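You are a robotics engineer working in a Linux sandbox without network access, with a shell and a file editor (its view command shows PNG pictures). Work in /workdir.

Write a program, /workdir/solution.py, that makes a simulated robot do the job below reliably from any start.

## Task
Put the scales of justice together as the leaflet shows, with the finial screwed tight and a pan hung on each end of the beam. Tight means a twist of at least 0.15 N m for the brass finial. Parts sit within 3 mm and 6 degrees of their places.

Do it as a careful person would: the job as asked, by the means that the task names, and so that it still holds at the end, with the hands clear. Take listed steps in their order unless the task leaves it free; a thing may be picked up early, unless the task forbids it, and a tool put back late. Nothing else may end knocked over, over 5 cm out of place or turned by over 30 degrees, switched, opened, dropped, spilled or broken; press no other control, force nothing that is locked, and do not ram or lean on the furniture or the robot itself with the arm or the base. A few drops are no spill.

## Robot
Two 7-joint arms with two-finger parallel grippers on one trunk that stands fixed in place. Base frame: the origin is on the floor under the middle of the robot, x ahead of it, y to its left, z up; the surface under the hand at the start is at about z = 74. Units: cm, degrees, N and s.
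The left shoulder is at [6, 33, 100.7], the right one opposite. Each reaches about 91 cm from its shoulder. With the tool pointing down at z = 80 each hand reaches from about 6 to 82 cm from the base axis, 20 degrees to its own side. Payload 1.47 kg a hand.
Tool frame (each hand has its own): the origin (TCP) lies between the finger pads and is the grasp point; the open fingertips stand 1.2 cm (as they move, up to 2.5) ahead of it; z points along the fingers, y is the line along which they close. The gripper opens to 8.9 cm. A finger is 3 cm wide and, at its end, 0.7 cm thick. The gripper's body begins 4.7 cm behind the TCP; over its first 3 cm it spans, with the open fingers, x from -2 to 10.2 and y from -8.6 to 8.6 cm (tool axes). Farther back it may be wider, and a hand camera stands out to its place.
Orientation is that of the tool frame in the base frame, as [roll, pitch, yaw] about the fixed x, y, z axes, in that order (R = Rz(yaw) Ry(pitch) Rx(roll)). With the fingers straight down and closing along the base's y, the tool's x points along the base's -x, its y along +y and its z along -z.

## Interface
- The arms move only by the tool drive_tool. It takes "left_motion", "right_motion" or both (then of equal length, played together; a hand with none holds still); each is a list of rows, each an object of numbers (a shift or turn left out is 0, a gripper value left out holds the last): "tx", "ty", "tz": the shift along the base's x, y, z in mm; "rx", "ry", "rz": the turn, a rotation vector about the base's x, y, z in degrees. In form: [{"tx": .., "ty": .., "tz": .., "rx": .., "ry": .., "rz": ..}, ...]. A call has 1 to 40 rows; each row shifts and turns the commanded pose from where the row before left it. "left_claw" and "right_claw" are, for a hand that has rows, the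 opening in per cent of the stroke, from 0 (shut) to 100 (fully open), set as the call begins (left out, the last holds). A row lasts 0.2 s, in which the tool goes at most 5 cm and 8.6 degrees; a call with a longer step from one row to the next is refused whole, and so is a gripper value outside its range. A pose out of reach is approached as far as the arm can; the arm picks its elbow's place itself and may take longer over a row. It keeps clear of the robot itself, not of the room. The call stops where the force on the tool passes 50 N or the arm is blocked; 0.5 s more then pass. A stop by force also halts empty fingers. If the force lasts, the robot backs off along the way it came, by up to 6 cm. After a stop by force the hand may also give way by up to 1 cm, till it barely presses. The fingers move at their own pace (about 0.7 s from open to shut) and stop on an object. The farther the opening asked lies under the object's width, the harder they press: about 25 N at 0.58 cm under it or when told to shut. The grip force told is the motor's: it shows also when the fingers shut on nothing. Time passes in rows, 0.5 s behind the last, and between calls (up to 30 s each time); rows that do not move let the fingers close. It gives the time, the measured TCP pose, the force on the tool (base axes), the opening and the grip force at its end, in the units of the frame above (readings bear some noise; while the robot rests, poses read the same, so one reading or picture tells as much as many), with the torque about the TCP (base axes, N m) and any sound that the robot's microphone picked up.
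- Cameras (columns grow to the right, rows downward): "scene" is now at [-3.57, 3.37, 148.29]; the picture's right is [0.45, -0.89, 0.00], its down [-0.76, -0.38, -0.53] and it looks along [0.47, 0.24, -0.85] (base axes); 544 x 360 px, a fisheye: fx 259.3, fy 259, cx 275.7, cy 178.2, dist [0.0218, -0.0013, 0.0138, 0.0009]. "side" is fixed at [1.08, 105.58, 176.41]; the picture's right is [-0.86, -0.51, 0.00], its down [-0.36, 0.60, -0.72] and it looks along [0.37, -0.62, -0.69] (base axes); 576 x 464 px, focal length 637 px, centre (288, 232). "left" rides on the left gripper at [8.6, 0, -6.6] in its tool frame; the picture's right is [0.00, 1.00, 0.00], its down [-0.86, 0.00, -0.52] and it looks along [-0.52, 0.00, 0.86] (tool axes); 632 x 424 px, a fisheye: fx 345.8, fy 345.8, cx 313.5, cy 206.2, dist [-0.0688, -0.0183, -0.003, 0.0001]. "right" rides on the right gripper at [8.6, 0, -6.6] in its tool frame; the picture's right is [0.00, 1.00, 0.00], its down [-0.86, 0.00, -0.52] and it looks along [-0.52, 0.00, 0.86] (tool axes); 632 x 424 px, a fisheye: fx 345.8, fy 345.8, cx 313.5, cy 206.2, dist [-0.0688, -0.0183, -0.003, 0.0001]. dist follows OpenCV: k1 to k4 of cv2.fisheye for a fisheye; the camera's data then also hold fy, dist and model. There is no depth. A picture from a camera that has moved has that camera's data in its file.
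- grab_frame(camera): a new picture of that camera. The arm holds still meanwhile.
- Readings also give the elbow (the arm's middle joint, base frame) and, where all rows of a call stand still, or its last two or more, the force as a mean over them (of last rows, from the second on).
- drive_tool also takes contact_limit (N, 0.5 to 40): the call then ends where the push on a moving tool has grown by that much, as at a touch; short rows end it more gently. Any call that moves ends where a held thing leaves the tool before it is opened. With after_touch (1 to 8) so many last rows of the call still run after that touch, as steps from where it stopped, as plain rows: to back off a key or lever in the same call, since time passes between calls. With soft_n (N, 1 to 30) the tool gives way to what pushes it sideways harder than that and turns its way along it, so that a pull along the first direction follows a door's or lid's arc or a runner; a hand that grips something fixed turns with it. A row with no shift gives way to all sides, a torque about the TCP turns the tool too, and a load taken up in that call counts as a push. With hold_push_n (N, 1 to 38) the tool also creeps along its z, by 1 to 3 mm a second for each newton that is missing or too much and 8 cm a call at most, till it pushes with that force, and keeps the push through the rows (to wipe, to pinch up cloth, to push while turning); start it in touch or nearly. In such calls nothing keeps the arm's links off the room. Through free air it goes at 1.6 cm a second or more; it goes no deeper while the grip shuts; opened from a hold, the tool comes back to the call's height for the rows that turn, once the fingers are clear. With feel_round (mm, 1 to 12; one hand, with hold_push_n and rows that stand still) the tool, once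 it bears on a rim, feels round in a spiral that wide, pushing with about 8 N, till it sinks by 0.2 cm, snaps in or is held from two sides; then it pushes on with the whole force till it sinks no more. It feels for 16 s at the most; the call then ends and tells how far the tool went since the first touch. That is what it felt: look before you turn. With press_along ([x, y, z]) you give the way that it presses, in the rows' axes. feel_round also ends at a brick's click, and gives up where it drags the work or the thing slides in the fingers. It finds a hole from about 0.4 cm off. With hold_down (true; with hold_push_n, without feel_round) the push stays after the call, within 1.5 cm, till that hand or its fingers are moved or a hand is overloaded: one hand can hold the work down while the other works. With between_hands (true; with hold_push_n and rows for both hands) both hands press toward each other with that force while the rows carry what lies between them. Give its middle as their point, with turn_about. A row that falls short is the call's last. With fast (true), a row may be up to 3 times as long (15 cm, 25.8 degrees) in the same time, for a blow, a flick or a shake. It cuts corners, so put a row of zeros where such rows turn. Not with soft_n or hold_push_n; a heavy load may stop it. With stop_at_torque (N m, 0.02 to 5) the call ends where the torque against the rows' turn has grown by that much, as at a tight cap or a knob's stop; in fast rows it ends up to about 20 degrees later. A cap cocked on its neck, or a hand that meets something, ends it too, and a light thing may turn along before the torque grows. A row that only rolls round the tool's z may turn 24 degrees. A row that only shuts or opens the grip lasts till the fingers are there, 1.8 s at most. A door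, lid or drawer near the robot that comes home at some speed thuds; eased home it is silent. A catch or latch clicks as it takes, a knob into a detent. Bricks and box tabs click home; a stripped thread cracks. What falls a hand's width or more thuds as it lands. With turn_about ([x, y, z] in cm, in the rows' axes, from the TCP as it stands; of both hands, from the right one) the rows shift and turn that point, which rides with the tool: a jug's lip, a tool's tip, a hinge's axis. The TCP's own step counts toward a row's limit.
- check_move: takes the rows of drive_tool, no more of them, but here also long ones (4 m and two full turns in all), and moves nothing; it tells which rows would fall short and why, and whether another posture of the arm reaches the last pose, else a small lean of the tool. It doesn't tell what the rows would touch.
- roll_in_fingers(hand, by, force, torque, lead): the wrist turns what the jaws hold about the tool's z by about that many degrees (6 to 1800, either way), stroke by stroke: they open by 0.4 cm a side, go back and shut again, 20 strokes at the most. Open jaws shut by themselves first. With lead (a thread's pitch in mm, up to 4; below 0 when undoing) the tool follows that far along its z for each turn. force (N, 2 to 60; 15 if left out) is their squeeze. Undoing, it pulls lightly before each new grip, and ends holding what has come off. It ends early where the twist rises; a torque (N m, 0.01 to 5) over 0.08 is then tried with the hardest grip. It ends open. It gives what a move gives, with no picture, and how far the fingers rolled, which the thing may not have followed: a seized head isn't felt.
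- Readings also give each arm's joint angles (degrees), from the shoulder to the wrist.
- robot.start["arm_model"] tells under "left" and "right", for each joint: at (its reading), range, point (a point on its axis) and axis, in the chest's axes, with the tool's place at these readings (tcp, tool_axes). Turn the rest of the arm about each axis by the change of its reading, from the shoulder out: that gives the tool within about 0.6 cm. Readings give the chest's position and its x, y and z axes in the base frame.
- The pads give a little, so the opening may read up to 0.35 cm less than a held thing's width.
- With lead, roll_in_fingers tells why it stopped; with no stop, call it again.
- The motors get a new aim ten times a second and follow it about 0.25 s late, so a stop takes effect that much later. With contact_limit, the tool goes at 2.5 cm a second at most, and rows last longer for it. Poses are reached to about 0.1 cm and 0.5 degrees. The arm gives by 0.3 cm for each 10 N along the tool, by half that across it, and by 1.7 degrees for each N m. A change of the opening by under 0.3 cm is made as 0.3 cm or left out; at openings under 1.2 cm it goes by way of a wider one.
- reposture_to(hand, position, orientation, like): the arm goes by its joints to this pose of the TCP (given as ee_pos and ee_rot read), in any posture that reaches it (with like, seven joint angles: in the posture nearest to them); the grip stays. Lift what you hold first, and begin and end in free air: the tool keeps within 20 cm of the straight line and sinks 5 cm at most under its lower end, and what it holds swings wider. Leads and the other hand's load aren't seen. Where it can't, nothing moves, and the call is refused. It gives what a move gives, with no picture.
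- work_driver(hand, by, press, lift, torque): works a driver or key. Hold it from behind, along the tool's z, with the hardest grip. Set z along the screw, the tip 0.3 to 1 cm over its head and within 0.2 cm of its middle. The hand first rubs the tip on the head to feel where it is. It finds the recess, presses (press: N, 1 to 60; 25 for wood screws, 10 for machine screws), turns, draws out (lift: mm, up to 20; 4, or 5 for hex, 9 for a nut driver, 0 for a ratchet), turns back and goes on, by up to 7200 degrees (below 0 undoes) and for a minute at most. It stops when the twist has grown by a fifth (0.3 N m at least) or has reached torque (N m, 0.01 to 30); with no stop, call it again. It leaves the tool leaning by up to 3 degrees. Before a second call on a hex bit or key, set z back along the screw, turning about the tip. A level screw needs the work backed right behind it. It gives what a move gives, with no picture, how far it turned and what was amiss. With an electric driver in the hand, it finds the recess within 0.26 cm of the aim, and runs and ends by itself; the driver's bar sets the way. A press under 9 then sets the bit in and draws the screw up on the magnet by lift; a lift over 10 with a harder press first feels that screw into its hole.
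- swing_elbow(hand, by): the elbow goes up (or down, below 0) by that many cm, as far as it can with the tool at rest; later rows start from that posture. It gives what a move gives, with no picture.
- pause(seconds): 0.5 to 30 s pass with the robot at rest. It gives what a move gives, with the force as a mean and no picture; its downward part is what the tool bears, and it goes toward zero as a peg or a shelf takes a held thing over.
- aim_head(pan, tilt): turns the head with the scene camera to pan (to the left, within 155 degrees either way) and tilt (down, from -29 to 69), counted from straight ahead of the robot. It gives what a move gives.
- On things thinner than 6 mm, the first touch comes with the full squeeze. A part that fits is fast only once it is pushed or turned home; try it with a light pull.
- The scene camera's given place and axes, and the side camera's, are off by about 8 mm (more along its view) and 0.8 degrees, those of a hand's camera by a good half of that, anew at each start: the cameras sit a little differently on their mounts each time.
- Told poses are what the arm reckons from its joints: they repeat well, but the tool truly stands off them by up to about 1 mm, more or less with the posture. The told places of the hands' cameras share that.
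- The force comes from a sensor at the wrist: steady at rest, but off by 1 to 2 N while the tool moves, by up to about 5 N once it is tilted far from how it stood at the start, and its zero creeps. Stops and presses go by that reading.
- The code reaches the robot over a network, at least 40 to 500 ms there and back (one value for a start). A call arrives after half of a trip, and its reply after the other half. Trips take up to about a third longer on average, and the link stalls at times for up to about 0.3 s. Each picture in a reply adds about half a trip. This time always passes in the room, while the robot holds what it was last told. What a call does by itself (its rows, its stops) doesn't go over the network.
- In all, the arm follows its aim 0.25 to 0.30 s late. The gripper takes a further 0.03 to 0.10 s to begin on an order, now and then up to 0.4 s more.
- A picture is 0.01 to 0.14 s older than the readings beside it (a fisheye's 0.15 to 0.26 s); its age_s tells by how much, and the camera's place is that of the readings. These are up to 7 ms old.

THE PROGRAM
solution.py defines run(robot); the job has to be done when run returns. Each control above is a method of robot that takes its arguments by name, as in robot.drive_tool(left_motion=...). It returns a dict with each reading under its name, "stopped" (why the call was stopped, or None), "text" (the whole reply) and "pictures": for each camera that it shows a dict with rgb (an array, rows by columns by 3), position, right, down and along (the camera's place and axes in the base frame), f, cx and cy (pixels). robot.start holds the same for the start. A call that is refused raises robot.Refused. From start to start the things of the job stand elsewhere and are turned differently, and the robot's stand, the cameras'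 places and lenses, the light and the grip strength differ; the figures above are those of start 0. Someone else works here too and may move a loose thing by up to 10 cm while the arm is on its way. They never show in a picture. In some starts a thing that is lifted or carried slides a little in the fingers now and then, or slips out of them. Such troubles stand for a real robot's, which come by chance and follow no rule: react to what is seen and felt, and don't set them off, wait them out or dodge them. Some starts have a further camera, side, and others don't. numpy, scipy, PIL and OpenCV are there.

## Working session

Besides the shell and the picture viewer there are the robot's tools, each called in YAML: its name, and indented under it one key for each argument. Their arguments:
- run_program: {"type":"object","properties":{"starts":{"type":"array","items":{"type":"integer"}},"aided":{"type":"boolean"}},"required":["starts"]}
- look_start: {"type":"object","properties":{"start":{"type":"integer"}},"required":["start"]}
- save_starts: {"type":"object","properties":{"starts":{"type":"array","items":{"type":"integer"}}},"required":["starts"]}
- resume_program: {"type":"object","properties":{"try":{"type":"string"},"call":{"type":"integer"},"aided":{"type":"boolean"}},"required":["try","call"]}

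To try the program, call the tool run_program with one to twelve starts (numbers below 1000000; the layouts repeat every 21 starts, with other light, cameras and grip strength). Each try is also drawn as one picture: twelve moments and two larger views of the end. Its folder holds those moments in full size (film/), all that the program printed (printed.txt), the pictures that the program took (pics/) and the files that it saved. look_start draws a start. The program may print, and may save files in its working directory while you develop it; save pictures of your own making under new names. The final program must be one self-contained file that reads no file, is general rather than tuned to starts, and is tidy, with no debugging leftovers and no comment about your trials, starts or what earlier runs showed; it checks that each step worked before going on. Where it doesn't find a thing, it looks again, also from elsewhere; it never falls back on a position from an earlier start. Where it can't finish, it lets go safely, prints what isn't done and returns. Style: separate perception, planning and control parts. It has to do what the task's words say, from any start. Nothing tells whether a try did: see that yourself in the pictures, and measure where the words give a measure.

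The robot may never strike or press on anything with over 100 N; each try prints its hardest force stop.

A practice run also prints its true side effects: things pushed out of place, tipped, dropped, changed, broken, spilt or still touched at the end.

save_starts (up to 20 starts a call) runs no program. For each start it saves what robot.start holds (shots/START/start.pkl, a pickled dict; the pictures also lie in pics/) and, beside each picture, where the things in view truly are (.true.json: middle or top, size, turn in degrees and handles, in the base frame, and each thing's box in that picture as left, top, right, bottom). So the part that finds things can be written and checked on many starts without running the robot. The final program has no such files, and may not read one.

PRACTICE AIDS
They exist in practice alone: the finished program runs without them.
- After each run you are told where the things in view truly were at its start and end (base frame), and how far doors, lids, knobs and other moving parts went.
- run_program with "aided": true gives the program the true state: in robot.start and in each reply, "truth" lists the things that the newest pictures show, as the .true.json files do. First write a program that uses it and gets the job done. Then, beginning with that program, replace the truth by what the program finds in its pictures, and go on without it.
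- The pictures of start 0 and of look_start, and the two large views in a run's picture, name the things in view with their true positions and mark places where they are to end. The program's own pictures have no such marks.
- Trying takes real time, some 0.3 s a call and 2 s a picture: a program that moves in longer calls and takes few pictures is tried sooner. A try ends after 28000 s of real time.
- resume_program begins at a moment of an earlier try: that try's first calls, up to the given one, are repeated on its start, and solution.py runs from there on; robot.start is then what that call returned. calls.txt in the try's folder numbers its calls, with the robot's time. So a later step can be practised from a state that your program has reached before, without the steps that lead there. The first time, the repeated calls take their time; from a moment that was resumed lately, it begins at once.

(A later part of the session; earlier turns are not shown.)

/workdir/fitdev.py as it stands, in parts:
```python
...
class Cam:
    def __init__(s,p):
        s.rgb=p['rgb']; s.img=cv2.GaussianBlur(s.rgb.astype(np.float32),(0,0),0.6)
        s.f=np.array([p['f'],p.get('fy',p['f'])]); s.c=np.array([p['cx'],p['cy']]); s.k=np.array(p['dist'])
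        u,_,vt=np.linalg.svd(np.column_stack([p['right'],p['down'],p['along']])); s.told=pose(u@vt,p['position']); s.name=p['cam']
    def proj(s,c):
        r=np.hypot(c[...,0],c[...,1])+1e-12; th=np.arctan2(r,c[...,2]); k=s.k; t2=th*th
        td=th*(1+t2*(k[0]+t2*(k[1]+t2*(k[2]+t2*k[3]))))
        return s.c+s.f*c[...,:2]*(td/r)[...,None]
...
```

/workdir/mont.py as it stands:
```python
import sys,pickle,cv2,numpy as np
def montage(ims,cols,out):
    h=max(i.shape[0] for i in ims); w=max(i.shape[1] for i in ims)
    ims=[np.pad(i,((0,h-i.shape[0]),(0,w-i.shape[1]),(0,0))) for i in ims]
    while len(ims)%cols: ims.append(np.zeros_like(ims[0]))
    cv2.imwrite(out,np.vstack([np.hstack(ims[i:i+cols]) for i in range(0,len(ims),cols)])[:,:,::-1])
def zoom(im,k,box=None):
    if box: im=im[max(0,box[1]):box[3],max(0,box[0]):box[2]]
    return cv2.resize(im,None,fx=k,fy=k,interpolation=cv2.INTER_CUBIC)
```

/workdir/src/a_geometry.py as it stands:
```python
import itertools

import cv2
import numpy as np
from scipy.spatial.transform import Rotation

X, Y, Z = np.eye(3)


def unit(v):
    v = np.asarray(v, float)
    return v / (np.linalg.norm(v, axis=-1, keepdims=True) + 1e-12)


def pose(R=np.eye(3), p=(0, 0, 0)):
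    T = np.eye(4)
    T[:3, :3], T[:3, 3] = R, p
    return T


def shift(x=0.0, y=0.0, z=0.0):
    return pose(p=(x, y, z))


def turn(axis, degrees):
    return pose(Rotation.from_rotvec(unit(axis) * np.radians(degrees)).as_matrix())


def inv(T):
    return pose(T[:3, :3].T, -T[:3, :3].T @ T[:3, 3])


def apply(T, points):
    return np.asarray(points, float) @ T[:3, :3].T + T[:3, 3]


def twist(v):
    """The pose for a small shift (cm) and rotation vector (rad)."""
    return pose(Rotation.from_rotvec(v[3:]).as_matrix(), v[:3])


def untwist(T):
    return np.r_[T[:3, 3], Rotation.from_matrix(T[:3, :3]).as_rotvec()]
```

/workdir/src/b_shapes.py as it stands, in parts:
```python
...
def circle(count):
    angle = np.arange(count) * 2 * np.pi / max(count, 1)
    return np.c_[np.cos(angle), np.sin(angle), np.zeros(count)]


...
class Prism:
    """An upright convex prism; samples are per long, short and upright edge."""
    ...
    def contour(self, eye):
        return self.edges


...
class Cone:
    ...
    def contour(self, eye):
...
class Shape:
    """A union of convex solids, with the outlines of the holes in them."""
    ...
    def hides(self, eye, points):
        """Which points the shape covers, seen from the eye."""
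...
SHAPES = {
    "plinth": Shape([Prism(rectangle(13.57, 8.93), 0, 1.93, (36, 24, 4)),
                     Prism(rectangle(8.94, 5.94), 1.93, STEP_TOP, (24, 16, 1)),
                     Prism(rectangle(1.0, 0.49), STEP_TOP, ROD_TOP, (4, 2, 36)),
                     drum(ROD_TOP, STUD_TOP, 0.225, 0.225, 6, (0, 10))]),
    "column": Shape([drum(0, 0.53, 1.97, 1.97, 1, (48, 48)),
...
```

View /workdir/v/a.png

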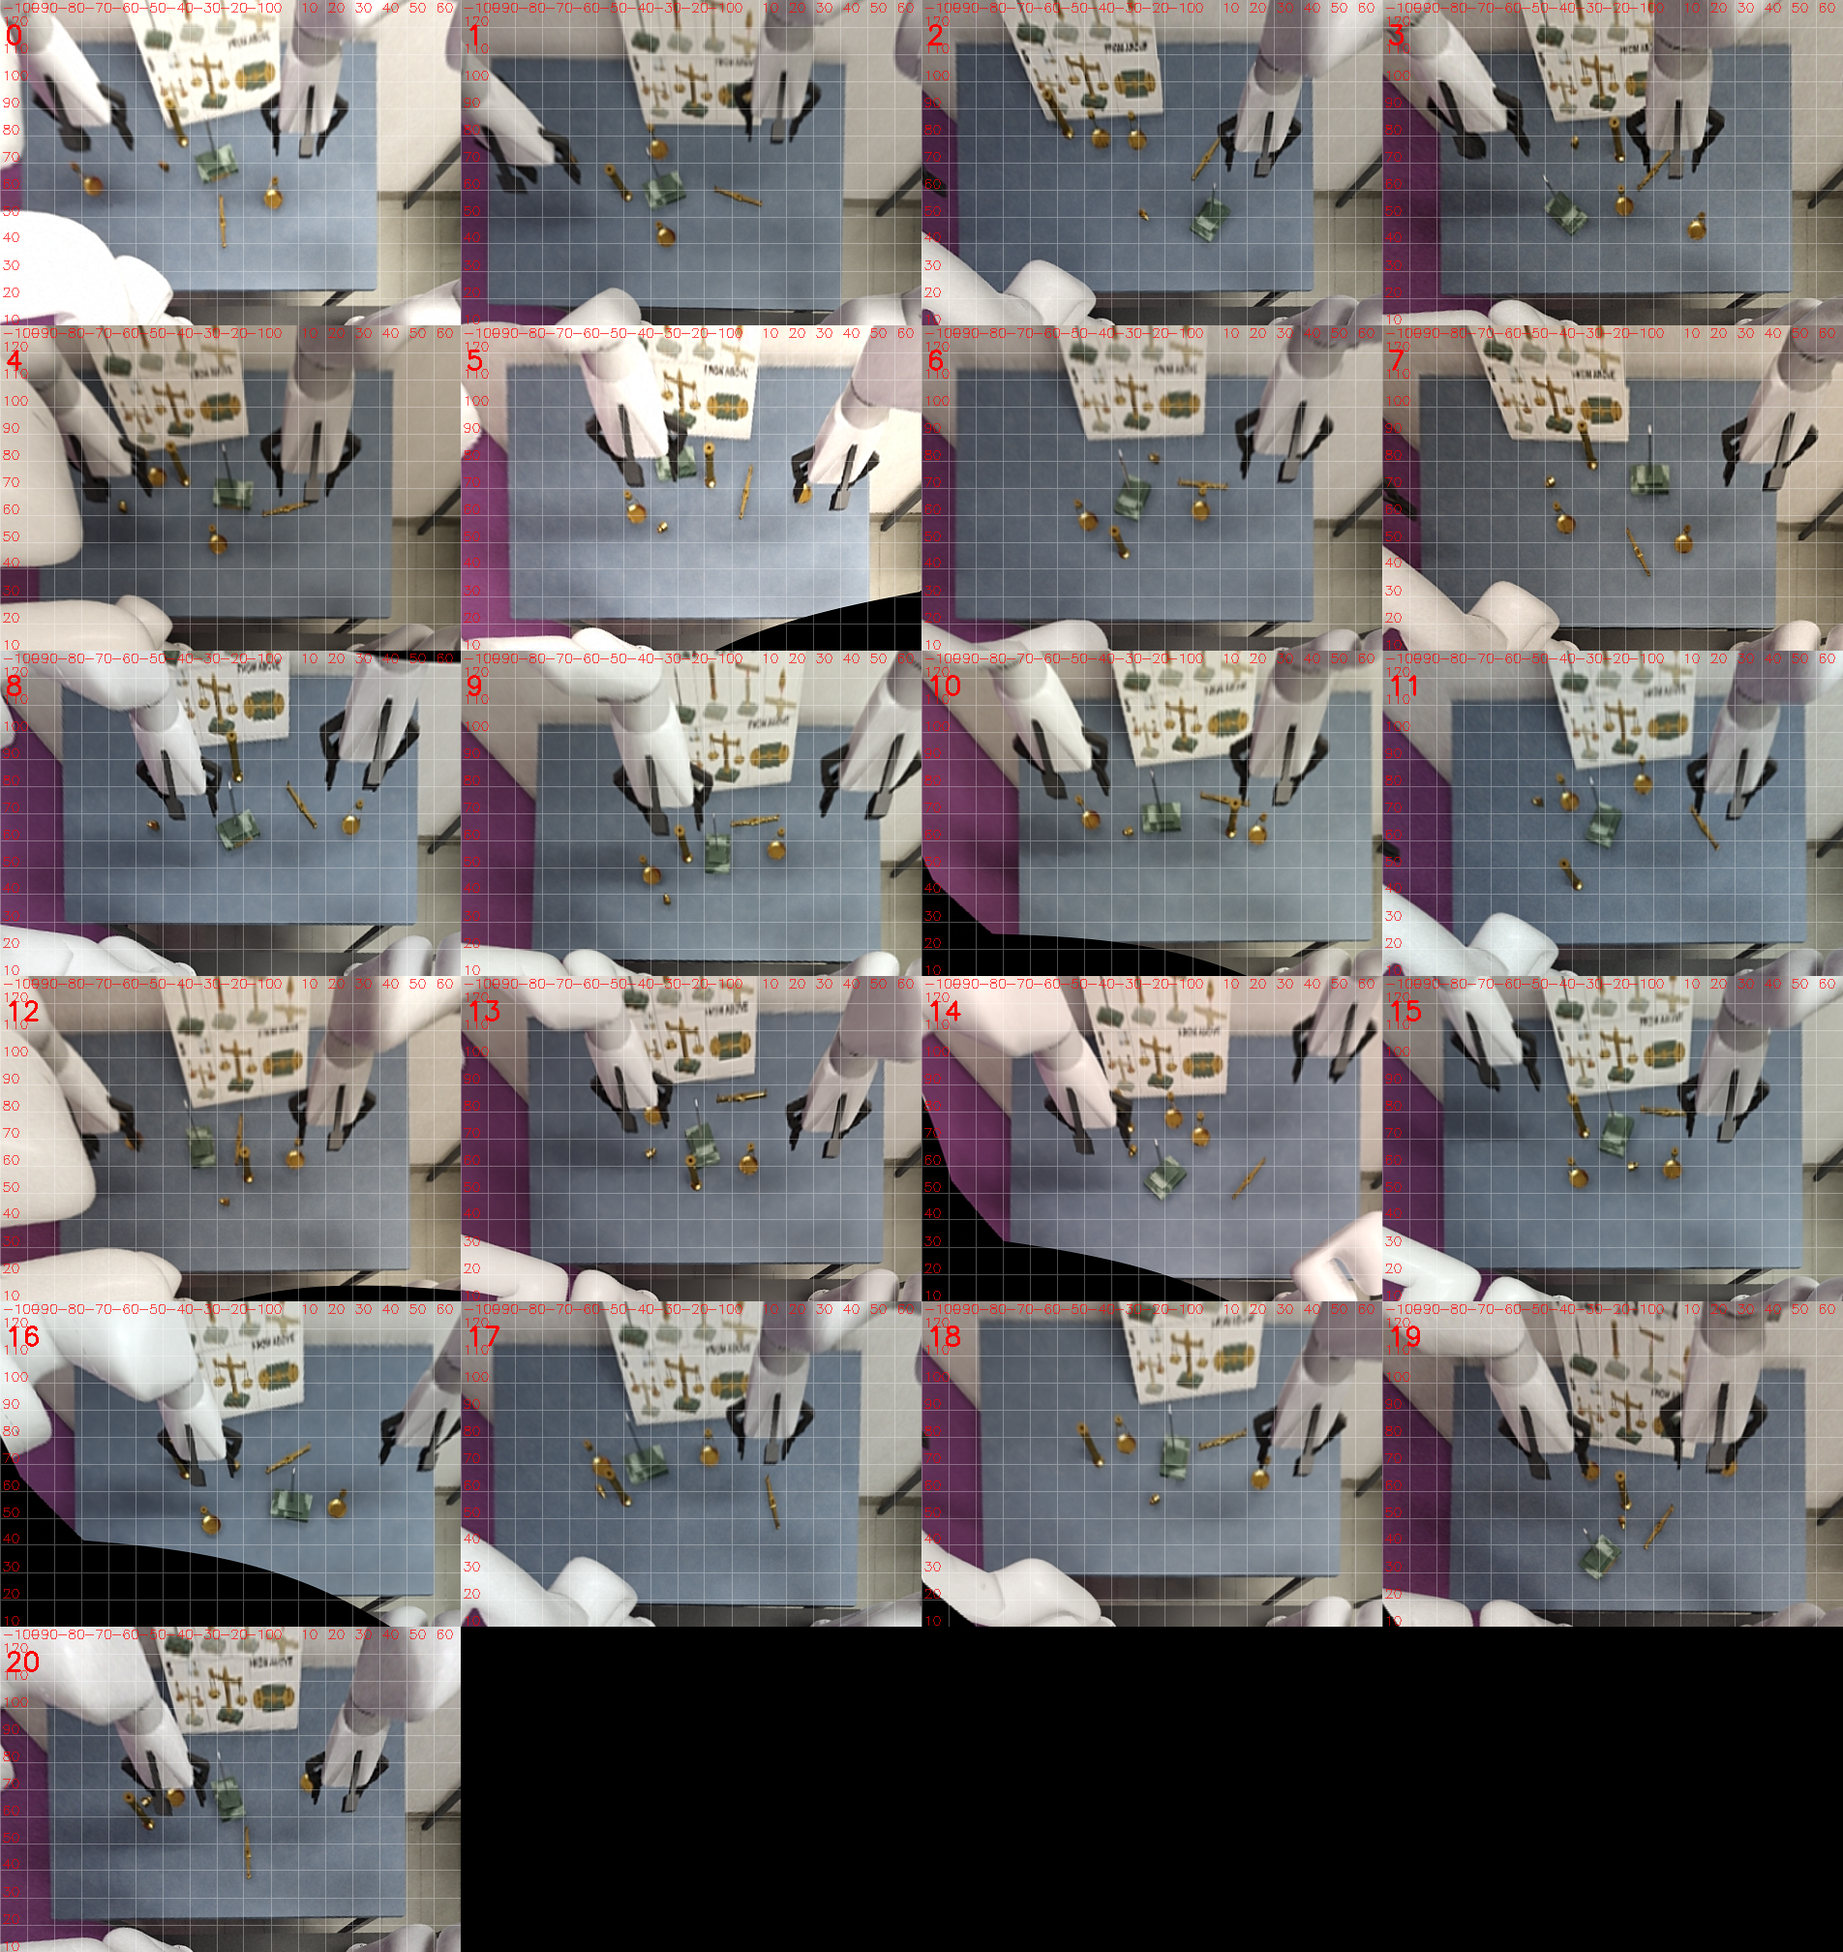

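View /workdir/v/b.png

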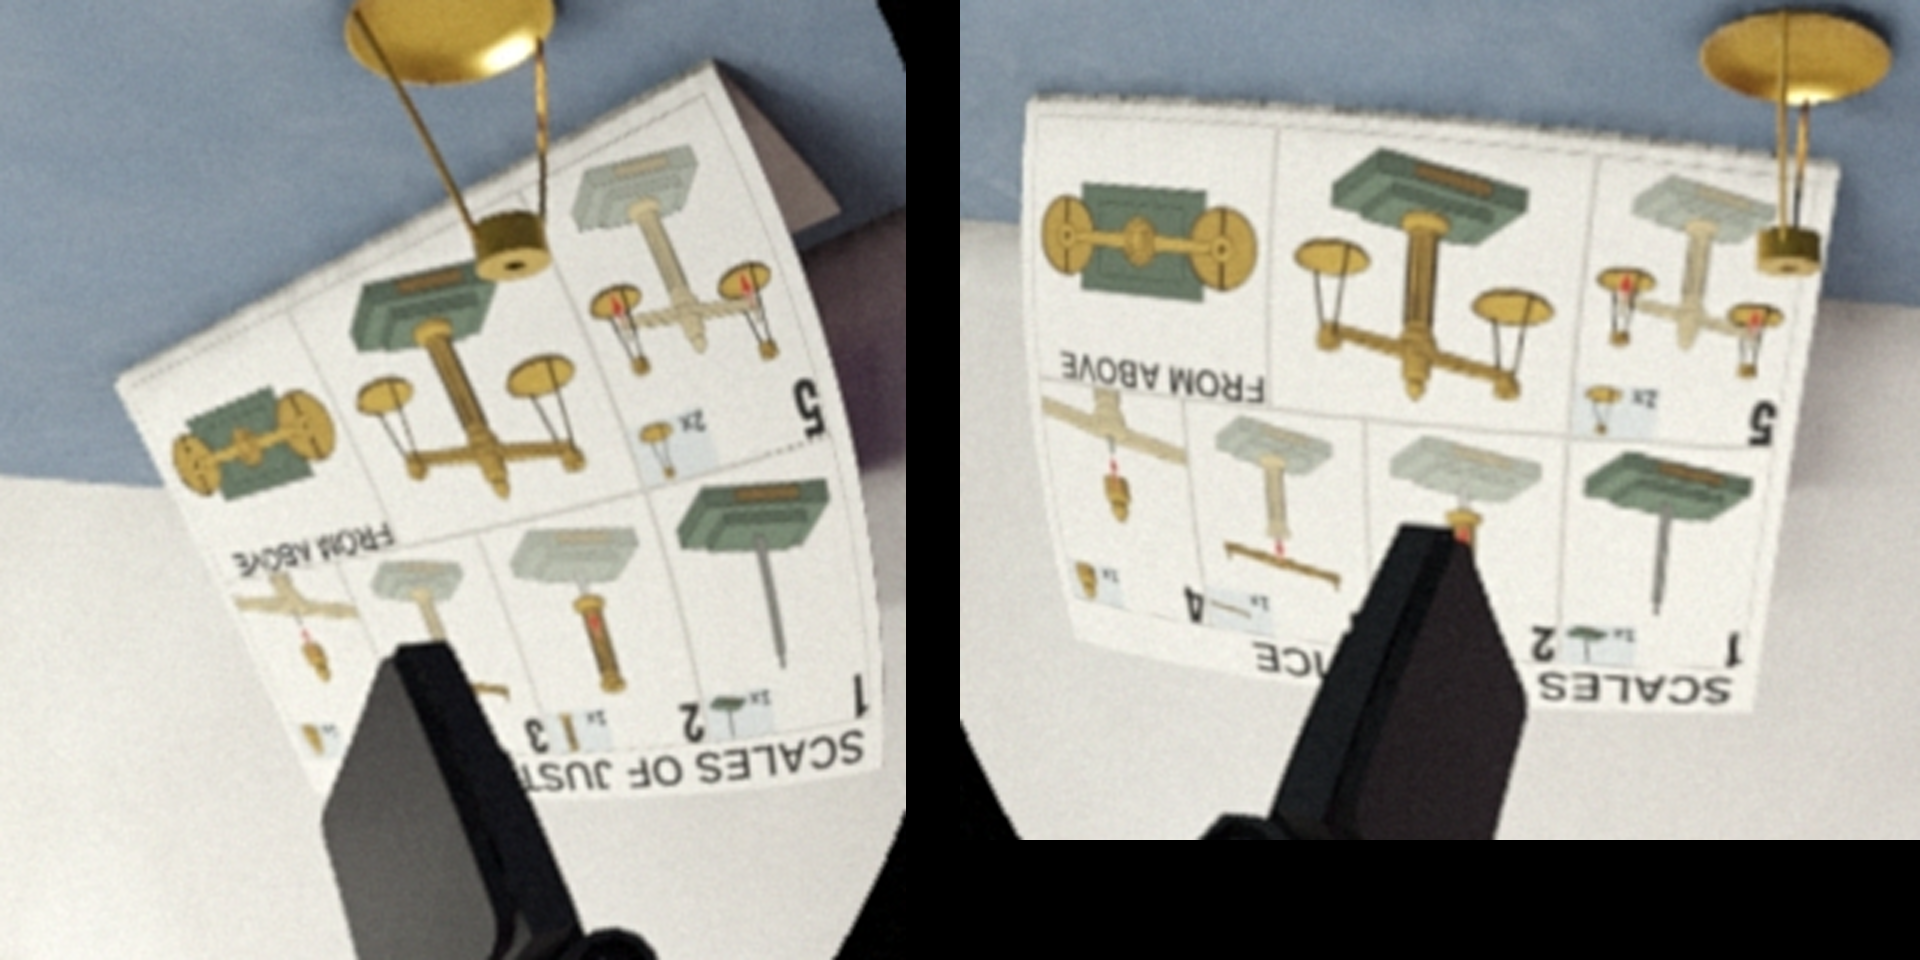

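```bash
cd /workdir && cat > t.py <<'EOF'
exec(open('fitdev.py').read())
from scipy.optimize import least_squares
L=pickle.load(open('runs/004_start1/log.pkl','rb'))
M=twist(np.r_[-0.006,0.127,0.646,np.radians([-0.098,0.239,0.129])])
obs=[(6,(0,1),(566.7,80.7)),(6,(0,-1),(368.7,187.3)),(6,(1,1),(624,315)),(7,(0,-1),(23.3,132.3)),(7,(0,1),(293.3,155)),(7,(1,1),(265,337.3)),(7,(1,-1),(38.3,312.7))]
def f(v):
    r=[]
    for i,(t,s),uv in obs:
        c=Cam(L[i]); P=apply(shift(v[0],v[1],74)@turn(Z,v[2]),[t*v[4],s*v[3]/2,t*v[5]])
        r+=list(c.proj(apply(inv(c.told@M),P))-uv)
    return r
o=least_squares(f,[84,10,0,42,12,26]); print(o.x,o.fun)
EOF
python3 t.py
```

```text
[84.473 11.286  0.38  42.547 14.917 26.607] [ 0.584 -0.806  1.061 -0.922  0.514  0.647 -0.573 -0.484 -0.545 -0.922 -0.579 -0.332 -0.404 -0.397]
```

```bash
cd /workdir && cat >> src/b_shapes.py <<'EOF'


def leaflet_shape(width=42.5, lean=15.0, height=26.6):
    """The leaflet's stand: a wedge behind its lower edge, which lies along y."""
    wedge = Prism([(0, 0), (lean + 2, 0), (lean + 2, height), (lean, height)], -width / 2, width / 2)
    upright = turn(X, 90)
    wedge.normals, wedge.corners = apply(upright, wedge.normals), apply(upright, wedge.corners)
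    return Shape([wedge])


SHAPES["leaflet"] = leaflet_shape()


def fingertip(opening):
    """How far the fingertips stand ahead of the TCP; they swing on links."""
    return -2.97 + np.sqrt(5.47 ** 2 - (opening - 1.9) ** 2 / 4)


def block(x, y, z, samples=(0, 0, 0)):
    (x0, x1), (y0, y1) = sorted(x), sorted(y)
    return Prism([(x0, y0), (x1, y0), (x1, y1), (x0, y1)], *z, samples)


FD = dict(g=0.0, pw=1.45, pt=0.13, pl=0.1, lw=1.5, lt=0.63, tl=0.0, bw=0.8, bt=1.3, bl=0.9)


def finger_shape(opening, d=FD):
    """The two fingers as the hand's own camera sees them: pad, plate and back."""
    tip, gap = fingertip(opening), opening / 2 + d['g']
    solids = []
    for side in (1, -1):
        solids += [block((-d['pw'], d['pw']), side * (gap + np.array([0, d['pt']])), (tip - 3.8, tip - d['pl']), (12, 0, 14)),
                   block((-d['lw'], d['lw']), side * (gap + np.array([d['pt'], d['lt']])), (tip - 3.9, tip - d['tl']), (0, 4, 14)),
                   block((-d['bw'], d['bw']), side * (gap + np.array([d['lt'], d['bt']])), (tip - 3.9, tip - d['bl']), (0, 2, 8))]
    return Shape(solids)


def hand_shape(opening, margin=0.0):
    """The whole hand in its tool frame, grown by a margin."""
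    tip, gap = fingertip(opening), opening / 2
    knuckle = 5.6 + 0.36 * opening
    boxes = [((-3.0, 3.3), (-5.3, 5.3), (-8.0, -4.7)),
             ((-3.8, 3.8), (-5.3, 5.3), (-16.0, -8.0)),
             ((-5.9, -3.0), (-1.9, 1.9), (-12.2, -7.7)),
             ((-4.5, 4.5), (-4.5, 4.5), (-26.0, -16.0))]
    for side in (1, -1):
        boxes += [((-1.55, 1.55), sorted((side * gap, side * (gap + 0.65))), (tip - 3.9, tip)),
                  ((-0.85, 0.85), sorted((side * (gap + 0.6), side * (gap + 1.35))), (tip - 3.9, tip - 0.6)),
                  ((-1.55, 1.55), sorted((side * gap, side * (gap + 2.2))), (-4.7, tip - 3.8)),
                  ((-0.8, 0.8), sorted((side * (gap + 2), side * knuckle)), (-8.0, tip - 4.8))]
    grow = np.array([-margin, margin])
    return Shape([block(*(np.array(span) + grow for span in box)) for box in boxes])
EOF
cat > src/c_vision.py <<'EOF'
# ---------------------------------------------------------------------------
# Perception: pictures and their cameras
# ---------------------------------------------------------------------------

HANDS = ("left", "right")
NOMINAL_TABLE = 74.0
COLOUR = {"plinth": "marble", "leaflet": "paper"}


class Calibration:
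    """What is known of both hand cameras' mounts and of the table's height."""

    def __init__(self):
        self.mean = np.r_[np.zeros(12), NOMINAL_TABLE]
        self.information = np.diag(np.r_[[0.6] * 3, [0.008] * 3, [0.6] * 3, [0.008] * 3, 0.3] ** -2.0)

    @staticmethod
    def slot(hand):
        return slice(6 * HANDS.index(hand), 6 * HANDS.index(hand) + 6)

    @property
    def table(self):
        return self.mean[12]


class View:
    """A picture with its lens, its camera's place and maps of its colours."""

    def __init__(self, name, picture, calibration, hands):
        self.name, self.calibration, self.hands = name, calibration, hands
        self.rgb = np.asarray(picture["rgb"])[..., :3]
        self.size = np.array(self.rgb.shape[1::-1])
        self.focal = np.array([picture["f"], picture.get("fy", picture["f"])])
        self.centre = np.array([picture["cx"], picture["cy"]])
        self.bend = np.asarray(picture["dist"])
        u, _, vt = np.linalg.svd(np.column_stack([picture[k] for k in ("right", "down", "along")]))
        self.told = pose(u @ vt, picture["position"])
        self.smooth = cv2.GaussianBlur(self.rgb.astype(np.float32), (0, 0), 0.6)
        self.maps = self._colour_maps()

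    @property
    def pose(self):
        if self.name not in HANDS:
            return self.told
        return self.told @ twist(self.calibration.mean[Calibration.slot(self.name)])

    def _bent(self, angle):
        return angle * np.polyval(np.r_[self.bend[::-1], 1], angle * angle)

    def image(self, points):
        """Pixels of points given in the camera's frame."""
        radius = np.hypot(points[..., 0], points[..., 1]) + 1e-12
        angle = np.arctan2(radius, points[..., 2])
        bent = self._bent(np.minimum(angle, 1.35)) + np.maximum(angle - 1.35, 0)
        return self.centre + self.focal * points[..., :2] * (bent / radius)[..., None]

    def project(self, points):
        return self.image(apply(inv(self.pose), points))

    def cast(self, pixels, height):
        """Where the rays through these pixels meet a level plane."""
        flat = (np.asarray(pixels, float) - self.centre) / self.focal
        bent = np.linalg.norm(flat, axis=-1, keepdims=True) + 1e-12
        angles = np.linspace(0, 1.35, 200)
        angle = np.interp(bent, self._bent(angles), angles)
        camera = self.pose
        ray = np.concatenate([flat / bent * np.sin(angle), np.cos(angle)], -1) @ camera[:3, :3].T
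        return camera[:3, 3] + ray * ((height - camera[2, 3]) / np.minimum(ray[..., 2], -1e-3))[..., None]

    def shows(self, pixels, margin=0):
        inside = ((pixels >= margin) & (pixels <= self.size - 1 - margin)).all(-1)
        return inside & (np.linalg.norm((pixels - self.centre) / self.focal, axis=-1) < 0.93)

    def sample(self, layer, pixels):
        grid = pixels.astype(np.float32).reshape(len(pixels), -1, 2)
        values = cv2.remap(layer, grid[..., 0], grid[..., 1], cv2.INTER_LINEAR, borderMode=cv2.BORDER_REPLICATE)
        return values.reshape(pixels.shape[:-1] + layer.shape[2:])

    def silhouette(self, shape, T):
        """The pixel outlines of a shape's solids."""
        to_camera = inv(self.pose) @ T
        outlines = []
        for solid in shape.solids:
            corners = solid.corners
            if shape.radius > 12:
                corners = np.vstack([(1 - t) * corners[:, None] + t * corners for t in (0.25, 0.5)]).reshape(-1, 3)
            pixels = self.image(apply(to_camera, corners))
            outlines.append(cv2.convexHull(pixels.astype(np.float32))[:, 0])
        return outlines

    def mask(self, shape, T, grow=0):
        return paint(self.silhouette(shape, T), np.zeros(2), self.size, grow)

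    def _colour_maps(self):
        """Maps from 0 to 1 for each material, judged against the table's own tint."""
        soft = cv2.GaussianBlur(self.rgb.astype(np.float32), (0, 0), 0.9)
        red, green, blue = np.moveaxis(np.log(soft + 8), -1, 0)
        yellowness, redness, light = green - blue, red - green, soft.mean(-1)
        spots = np.stack(np.meshgrid(np.arange(30, 85, 1.5), np.arange(-35, 68, 1.5), NOMINAL_TABLE), -1).reshape(-1, 3)
        pixels = self.project(spots)
        pixels = pixels[self.shows(pixels)].astype(int)
        if len(pixels) < 50:
            pixels = np.argwhere(light[::8, ::8] > 50)[:, ::-1] * 8
        tints = np.array([layer[pixels[:, 1], pixels[:, 0]] for layer in (yellowness, redness, light)]).T
        tints = tints[tints[:, 2] > 0.5 * np.median(tints[:, 2])]
        warmth = tints[:, 0] + tints[:, 1]
        tint = np.median(tints[warmth < np.percentile(warmth, 15) + 0.07], axis=0)
        yellowness, redness, light = yellowness - tint[0], redness - tint[1], light / tint[2]
        warmth = yellowness + redness

        def above(layer, level, width):
            return np.clip((layer - level) / width + 0.5, 0, 1).astype(np.float32)

        lit = above(light, 0.15, 0.1)
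        brass = above(warmth, 0.45, 0.3) * above(yellowness, 0.05, 0.1) * above(redness, 0.08, 0.1) * lit
        marble = above(yellowness - redness, 0.085, 0.05) * above(yellowness, 0.06, 0.05) * (1 - brass) * lit
        table = above(-warmth, -0.085, 0.05) * above(-yellowness, -0.06, 0.05) * above(yellowness, -0.15, 0.05) * above(light, 0.35, 0.1)
        paper = above(warmth, 0.1, 0.06) * above(light, 1.05, 0.2)
        return {"brass": brass, "marble": marble, "table": table, "paper": paper, "dark": above(-light, -0.6, 0.4)}


def paint(outlines, origin, size, grow=0):
    canvas = np.zeros(tuple(size[::-1]), np.uint8)
    for outline in outlines:
        cv2.fillConvexPoly(canvas, np.round((outline - origin) * 16).astype(np.int32), 1, shift=4)
    if grow:
        canvas = cv2.dilate(canvas, cv2.getStructuringElement(cv2.MORPH_ELLIPSE, (2 * grow + 1,) * 2))
    return canvas


# ---------------------------------------------------------------------------
# Perception: fitting shapes to the edges in pictures
# ---------------------------------------------------------------------------

ARM_SLACK = np.r_[[0.04] * 3, [0.001] * 3]       # how far a told hand pose may be off
NO_SLACK = np.full(6, 1e-6)
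EDGE_NOISE = 1.0                                 # px, allowing for neighbours that err alike


class Body:
    """Pieces that move as one, with the doubt about their pose.

    The doubt is a shift (cm) and a turn (rad) in the axes of a frame."""

    def __init__(self, pieces, frame, doubt, grounded=False):
        self.start, self.frame, self.doubt, self.grounded = list(pieces), frame, np.asarray(doubt, float), grounded
        self.motion = np.eye(4)
        self.support = self.edges = 0
        self.spread = None

    @property
    def pieces(self):
        return [(shape, colour, self.motion @ T) for shape, colour, T in self.start]


class Trace:
    """A piece's visible outline in a view, with the picture sampled across it."""

    def __init__(self, view, camera, piece, screens, reach):
        shape, self.colour, T = piece
        eye = apply(inv(T), camera[:3, 3])
        points, tangents = shape.contour(eye)
        to_camera = inv(camera) @ T
        keep = view.shows(view.image(apply(to_camera, points)), 4) & ~shape.hides(eye, points)
        for other, place in screens:
            keep[keep] = ~other.hides(apply(inv(place), camera[:3, 3]), apply(inv(place) @ T, points[keep]))
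        points, tangents = points[keep], tangents[keep]
        across = unit(np.cross(tangents, points - eye))
        behind = [shape.hides(eye, eye + 4 * (points + side * 0.07 * across - eye)) for side in (1, -1)]
        self.inward = behind[0].astype(int) - behind[1]
        self.world, self.local = apply(T, points), apply(to_camera, points)
        self.pixels = view.image(self.local)
        rates = np.stack([view.image(self.local + 0.01 * axis) - self.pixels for axis in np.eye(3)], -1) / 0.01
        along = unit(np.einsum("nij,nj->ni", rates, tangents @ to_camera[:3, :3].T))
        self.normals = along[:, ::-1] * (1, -1)
        self.gradient = np.einsum("ni,nij->nj", self.normals, rates)
        self.inward = self.inward * np.sign((self.gradient * (across @ to_camera[:3, :3].T)).sum(1))
        self.steps = np.arange(-reach - 1, reach + 1.1, 0.5)
        self.strength = self._strength(view, along) if len(points) else np.zeros((0, len(self.steps)))

    def _strength(self, view, along):
        steps = np.r_[self.steps[0] - 0.5, self.steps, self.steps[-1] + 0.5]
        grid = (self.pixels[:, None, None] + steps[:, None, None] * self.normals[:, None, None]
                + np.array([-1, 0, 1])[:, None] * along[:, None, None])
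        colours = view.sample(view.smooth, grid).mean(2)
        change = colours[:, 2:] - colours[:, :-2]
        light = change.mean(2, keepdims=True)
        strength = np.sqrt(light[..., 0] ** 2 + 3 * ((change - light) ** 2).sum(2))
        material = np.pad(view.sample(view.maps[self.colour], grid[:, :, 1]), ((0, 0), (3, 3)), mode="edge")
        entering = (material[:, 8:] - material[:, :-8]) * self.inward[:, None]
        self.belief = np.where(self.inward[:, None] != 0, np.clip(0.4 + entering, 0.15, 1.0), 0.6)
        if self.colour == "dark":
            self.belief *= (self.inward != 0)[:, None] * (entering > 0.3)
        return strength

    def best_shift(self, reach):
        """The shift in the picture that lays most of the outline on edges."""
        span = np.arange(-reach, reach + 0.1, 0.5 if reach < 10 else 1.0)
        shifts = np.stack(np.meshgrid(span, span), -1).reshape(-1, 2)
        shifts = shifts[np.linalg.norm(shifts, axis=1) <= reach]
        index = np.round((self.normals @ shifts.T - self.steps[0]) * 2).astype(int)
        return shifts, np.take_along_axis(np.sqrt(self.strength) * self.belief, index, 1).sum(0)

    def offsets(self, shift_px, width):
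        """Each sample's distance to its edge in px, and a weight for it."""
        s = self.strength
        peak = (s[:, 1:-1] >= s[:, 2:]) & (s[:, 1:-1] > s[:, :-2]) & (s[:, 1:-1] > 4)
        near = np.exp(-0.5 * ((self.steps[1:-1] - (self.normals @ shift_px)[:, None]) / width) ** 2)
        merit = peak * np.sqrt(s[:, 1:-1]) * self.belief[:, 1:-1] * near
        rows, best = np.arange(len(s)), merit.argmax(1) + 1
        before, top, after = s[rows, best - 1], s[rows, best], s[rows, best + 1]
        offset = self.steps[best] + 0.25 * (before - after) / np.minimum(before - 2 * top + after, -1e-6)
        return offset, (merit.max(1) > 0.05) * np.minimum(1, top / 20)


def adjust(bodies, views, screens=(), slack=None, reaches=(8, 5, 3, 2, 2, 2), learn=False):
    """Move the bodies so that their outlines lie on the edges in the views.

    Screens are other (shape, pose) pairs that may hide them. Each view's camera
    may give by its slack; with learn the mounts and the table's height are
    improved as well."""
    calibration = views[0].calibration
    slack = slack or [ARM_SLACK] * len(views)
    first_body = 13 + 6 * len(views)
    prior = np.diag(np.r_[np.zeros(13), np.concatenate(list(slack) + [b.doubt for b in bodies]) ** -2.0])
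    prior[:13, :13] = calibration.information if learn else np.eye(13) * 1e12
    state = np.zeros(len(prior))
    for reach in reaches:
        normal, pull = prior.copy(), -prior @ state
        for body in bodies:
            body.support = body.edges = 0
        for v, view in enumerate(views):
            mount, own = Calibration.slot(view.name), slice(13 + 6 * v, 19 + 6 * v)
            camera = view.pose @ twist(state[mount] + state[own])
            hands = [(hand_shape(opening, 0.1), tool) for tool, opening in view.hands.values()]
            for b, body in enumerate(bodies):
                traces = []
                for i, piece in enumerate(body.pieces):
                    others = [(s, T) for o in bodies for j, (s, _, T) in enumerate(o.pieces) if (o, j) != (body, i)]
                    hiding = others + list(screens) + (hands if piece[1] != "dark" else [])
                    traces.append(Trace(view, camera, piece, hiding, reach))
                traces = [t for t in traces if len(t.pixels) > 5]
                jump = np.zeros(2)
                if reach > 2 and traces:
                    votes = [t.best_shift(reach) for t in traces]
                    jump = votes[0][0][np.argmax(sum(merit for _, merit in votes))]
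                for trace in traces:
                    offset, weight = trace.offsets(jump, 1.5 + 0.1 * reach)
                    body.edges += len(offset)
                    body.support += np.sum((weight > 0) & (np.abs(offset) < 1.0))
                    weight = weight / (1 + ((offset - trace.normals @ jump) / (0.25 * reach)) ** 2) / EDGE_NOISE ** 2
                    rates = np.zeros((len(offset), len(state)))
                    rates[:, mount] = rates[:, own] = -np.c_[trace.gradient, np.cross(trace.local, trace.gradient)]
                    gradient = trace.gradient @ camera[:3, :3].T
                    frame = body.frame @ shift(*state[first_body + 6 * b:][:3])
                    framed = gradient @ frame[:3, :3]
                    rates[:, first_body + 6 * b:][:, :6] = np.c_[framed, np.cross(apply(inv(frame), trace.world), framed)]
                    rates[:, 12] = gradient[:, 2] * body.grounded
                    normal += rates.T @ (rates * weight[:, None])
                    pull += rates.T @ (weight * offset)
        state += np.linalg.solve(normal, pull)
        for b, body in enumerate(bodies):
            moved = body.frame @ twist(state[first_body + 6 * b:][:6]) @ inv(body.frame)
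            body.motion = shift(z=state[12] * body.grounded) @ moved
    covariance = np.linalg.inv(normal)
    for b, body in enumerate(bodies):
        body.spread = np.sqrt(np.diag(covariance)[first_body + 6 * b:][:6])
    if learn and all(body.support > 0.4 * body.edges > 0 for body in bodies):
        calibration.mean += state[:13]
        calibration.information = np.linalg.inv(covariance[:13, :13])
    return state
EOF
cat > dev.py <<'EOF'
import pickle,glob,json,time,sys
for f in sorted(glob.glob('/workdir/src/*.py')): exec(compile(open(f).read(),f,'exec'))
sys.path.insert(0,'/workdir')
from mont import *
np.set_printoptions(precision=3,suppress=True,linewidth=170)
def overlay(view,pieces,box=True,size=620,screens=(),camera=None):
    cam=view.pose if camera is None else camera; pts=[];found=[]
    hands=[(hand_shape(o,0.1),t) for t,o in view.hands.values()]
    for i,p in enumerate(pieces):
        t=Trace(view,cam,p,[(s,T) for j,(s,_,T) in enumerate(pieces) if j!=i]+list(screens)+(hands if p[1]!='dark' else []),2)
        if len(t.pixels)==0: continue
        o,w=t.offsets(np.zeros(2),1.7); pts.append(t.pixels); found.append((t.pixels+t.normals*o[:,None])[w>0])
    if not pts: return view.rgb
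    pts=np.vstack(pts); found=np.vstack(found)
    lo=np.maximum(pts.min(0)-10,0).astype(int); hi=np.minimum(pts.max(0)+10,view.size).astype(int)
    if not box: lo=np.zeros(2,int); hi=view.size
    k=min(8,size/max(hi-lo)); im=zoom(view.rgb,k,(*lo,*hi))
    for P,c in ((found,(0,255,0)),(pts,(255,0,0))):
        for a in P: cv2.circle(im,tuple(((a-lo+.5)*k-.5).round().astype(int).tolist()),1,c,-1)
    return im
EOF
cat > t.py <<'EOF'
exec(open('dev.py').read())
from scipy.optimize import least_squares
L=pickle.load(open('runs/004_start1/log.pkl','rb'))
cal=Calibration(); cal.mean[:12]=np.r_[-0.006,0.127,0.646,np.radians([-0.098,0.239,0.129]),0.328,0.653,0.675,np.radians([0.069,0.365,-0.329])]
def mk(i,w=8.87):
    p=L[i]; return View(p['cam'],p,cal,{p['cam']:(pose(p['tcp'][1],p['tcp'][0]),w)})
V=[mk(i) for i in range(25)]
def rest(n,x,y,yaw):
    T=shift(x,y,74)@turn(Z,yaw)
    if n=='finial': T=T@shift(-1.9,0,1.23)@turn(Y,90)
    return Body([(SHAPES[n],COLOUR.get(n,'brass'),T)],shift(x,y,74),[.5,.5,1e-3,1e-4,1e-4,.05],True)
t=time.time()
for n,p,vs in [('plinth',(59,25.1,112),[0,1,2,3]),('column',(57.7,39,55),[9,10,11,12]),('pan',(42.3,24.2,-116),[13,14,15,16]),('finial',(69,59.1,104),[17,18,19]),('beam',(57.7,-1.6,73),[20,21,22,23,24])]:
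    b=rest(n,*p); adjust([b],[V[i] for i in vs],learn=True); print(n,b.support,b.edges,b.pieces[0][2][:3,3],cal.mean[[0,1,2,6,7,8,12]],np.degrees(cal.mean[[3,4,5,9,10,11]]),time.time()-t)
print(np.sqrt(np.diag(np.linalg.inv(cal.information))))
for name,vs in (('open L',[V[i] for i in (0,1,2,3,13,17,18,19)]),('open R',[V[i] for i in range(20,25)]),('mixed',[V[17],V[18],mk(29,5.27),mk(31,2.67),mk(33,1.27)])):
  d=dict(FD); ks=list(d); x0=np.array([d[k] for k in ks])
  for R in (5,3,2,2):
    obs=[]
    for v in vs:
        T,w=v.hands[v.name]; sh=finger_shape(w,d); tr=Trace(v,v.pose,(sh,'dark',T),[],R); o,wt=tr.offsets(np.zeros(2),R*.8)
        P,_=sh.contour(np.zeros(3)); idx=np.linalg.norm(apply(T,P)[None]-tr.world[:,None],axis=2).argmin(1); obs.append((v,idx,tr.pixels+tr.normals*o[:,None],tr.normals,wt))
    def f(x):
        dd=dict(zip(ks,x)); r=[(x-x0)*5]
        for v,idx,q,n,wt in obs:
            T,w=v.hands[v.name]; P,_=finger_shape(w,dd).contour(np.zeros(3)); r.append(((v.project(apply(T,P[idx]))-q)*n).sum(1)*wt)
        return np.concatenate(r)
    o=least_squares(f,[d[k] for k in ks],loss='cauchy',f_scale=R/4); d=dict(zip(ks,o.x))
  print(name,{k:round(float(x),3) for k,x in d.items()},np.median(np.abs(o.fun[o.fun!=0])))
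montage([overlay(v,[(finger_shape(v.hands['left'][1],d),'dark',v.hands['left'][0])],size=1600)[:480] for v in vs[1:4]],1,'v/a.png')
EOF
python3 t.py
```

```text
plinth 1437 1754 [58.933 25.072 73.988] [-0.017  0.132  0.567  0.328  0.653  0.675 73.988] [-0.12   0.263  0.132  0.069  0.365 -0.329] 0.26352596282958984
column 766 848 [57.647 39.015 73.953] [-0.062  0.097  0.647  0.328  0.653  0.675 73.942] [-0.12   0.359 -0.01   0.069  0.365 -0.329] 0.46689844131469727
pan 798 845 [42.296 24.213 73.993] [-0.056  0.114  0.668  0.328  0.653  0.675 73.935] [-0.086  0.354 -0.007  0.069  0.365 -0.329] 0.6632068157196045
finial 242 271 [69.529 57.166 75.228] [-0.053  0.107  0.663  0.328  0.653  0.675 73.932] [-0.096  0.349 -0.002  0.069  0.365 -0.329] 0.7789833545684814
beam 1187 1292 [57.66  -1.531 74.009] [-0.053  0.113  0.657  0.319  0.705  0.588 73.941] [-0.095  0.349 -0.002  0.179  0.409 -0.376] 1.068410873413086
[0.025 0.033 0.033 0.001 0.001 0.001 0.075 0.075 0.042 0.003 0.004 0.004 0.042]
open L {'g': 0.013, 'pw': 1.41, 'pt': -0.0, 'pl': 0.102, 'lw': 1.408, 'lt': 0.911, 'tl': 0.068, 'bw': 0.881, 'bt': 1.345, 'bl': 0.901} 0.5616708041791143
open R {'g': 0.0, 'pw': 1.45, 'pt': 0.13, 'pl': 0.1, 'lw': 1.5, 'lt': 0.63, 'tl': 0.0, 'bw': 0.8, 'bt': 1.3, 'bl': 0.9} nan
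mixed {'g': -0.004, 'pw': 1.325, 'pt': 0.225, 'pl': 0.216, 'lw': 1.793, 'lt': 0.648, 'tl': 0.459, 'bw': 0.864, 'bt': 1.38, 'bl': 1.19} 0.4964474461932987
numpy/_core/fromnumeric.py:3860: RuntimeWarning: Mean of empty slice.
  return _methods._mean(a, axis=axis, dtype=dtype,
numpy/_core/_methods.py:144: RuntimeWarning: invalid value encountered in scalar divide
  ret = ret.dtype.type(ret / rcount)
```

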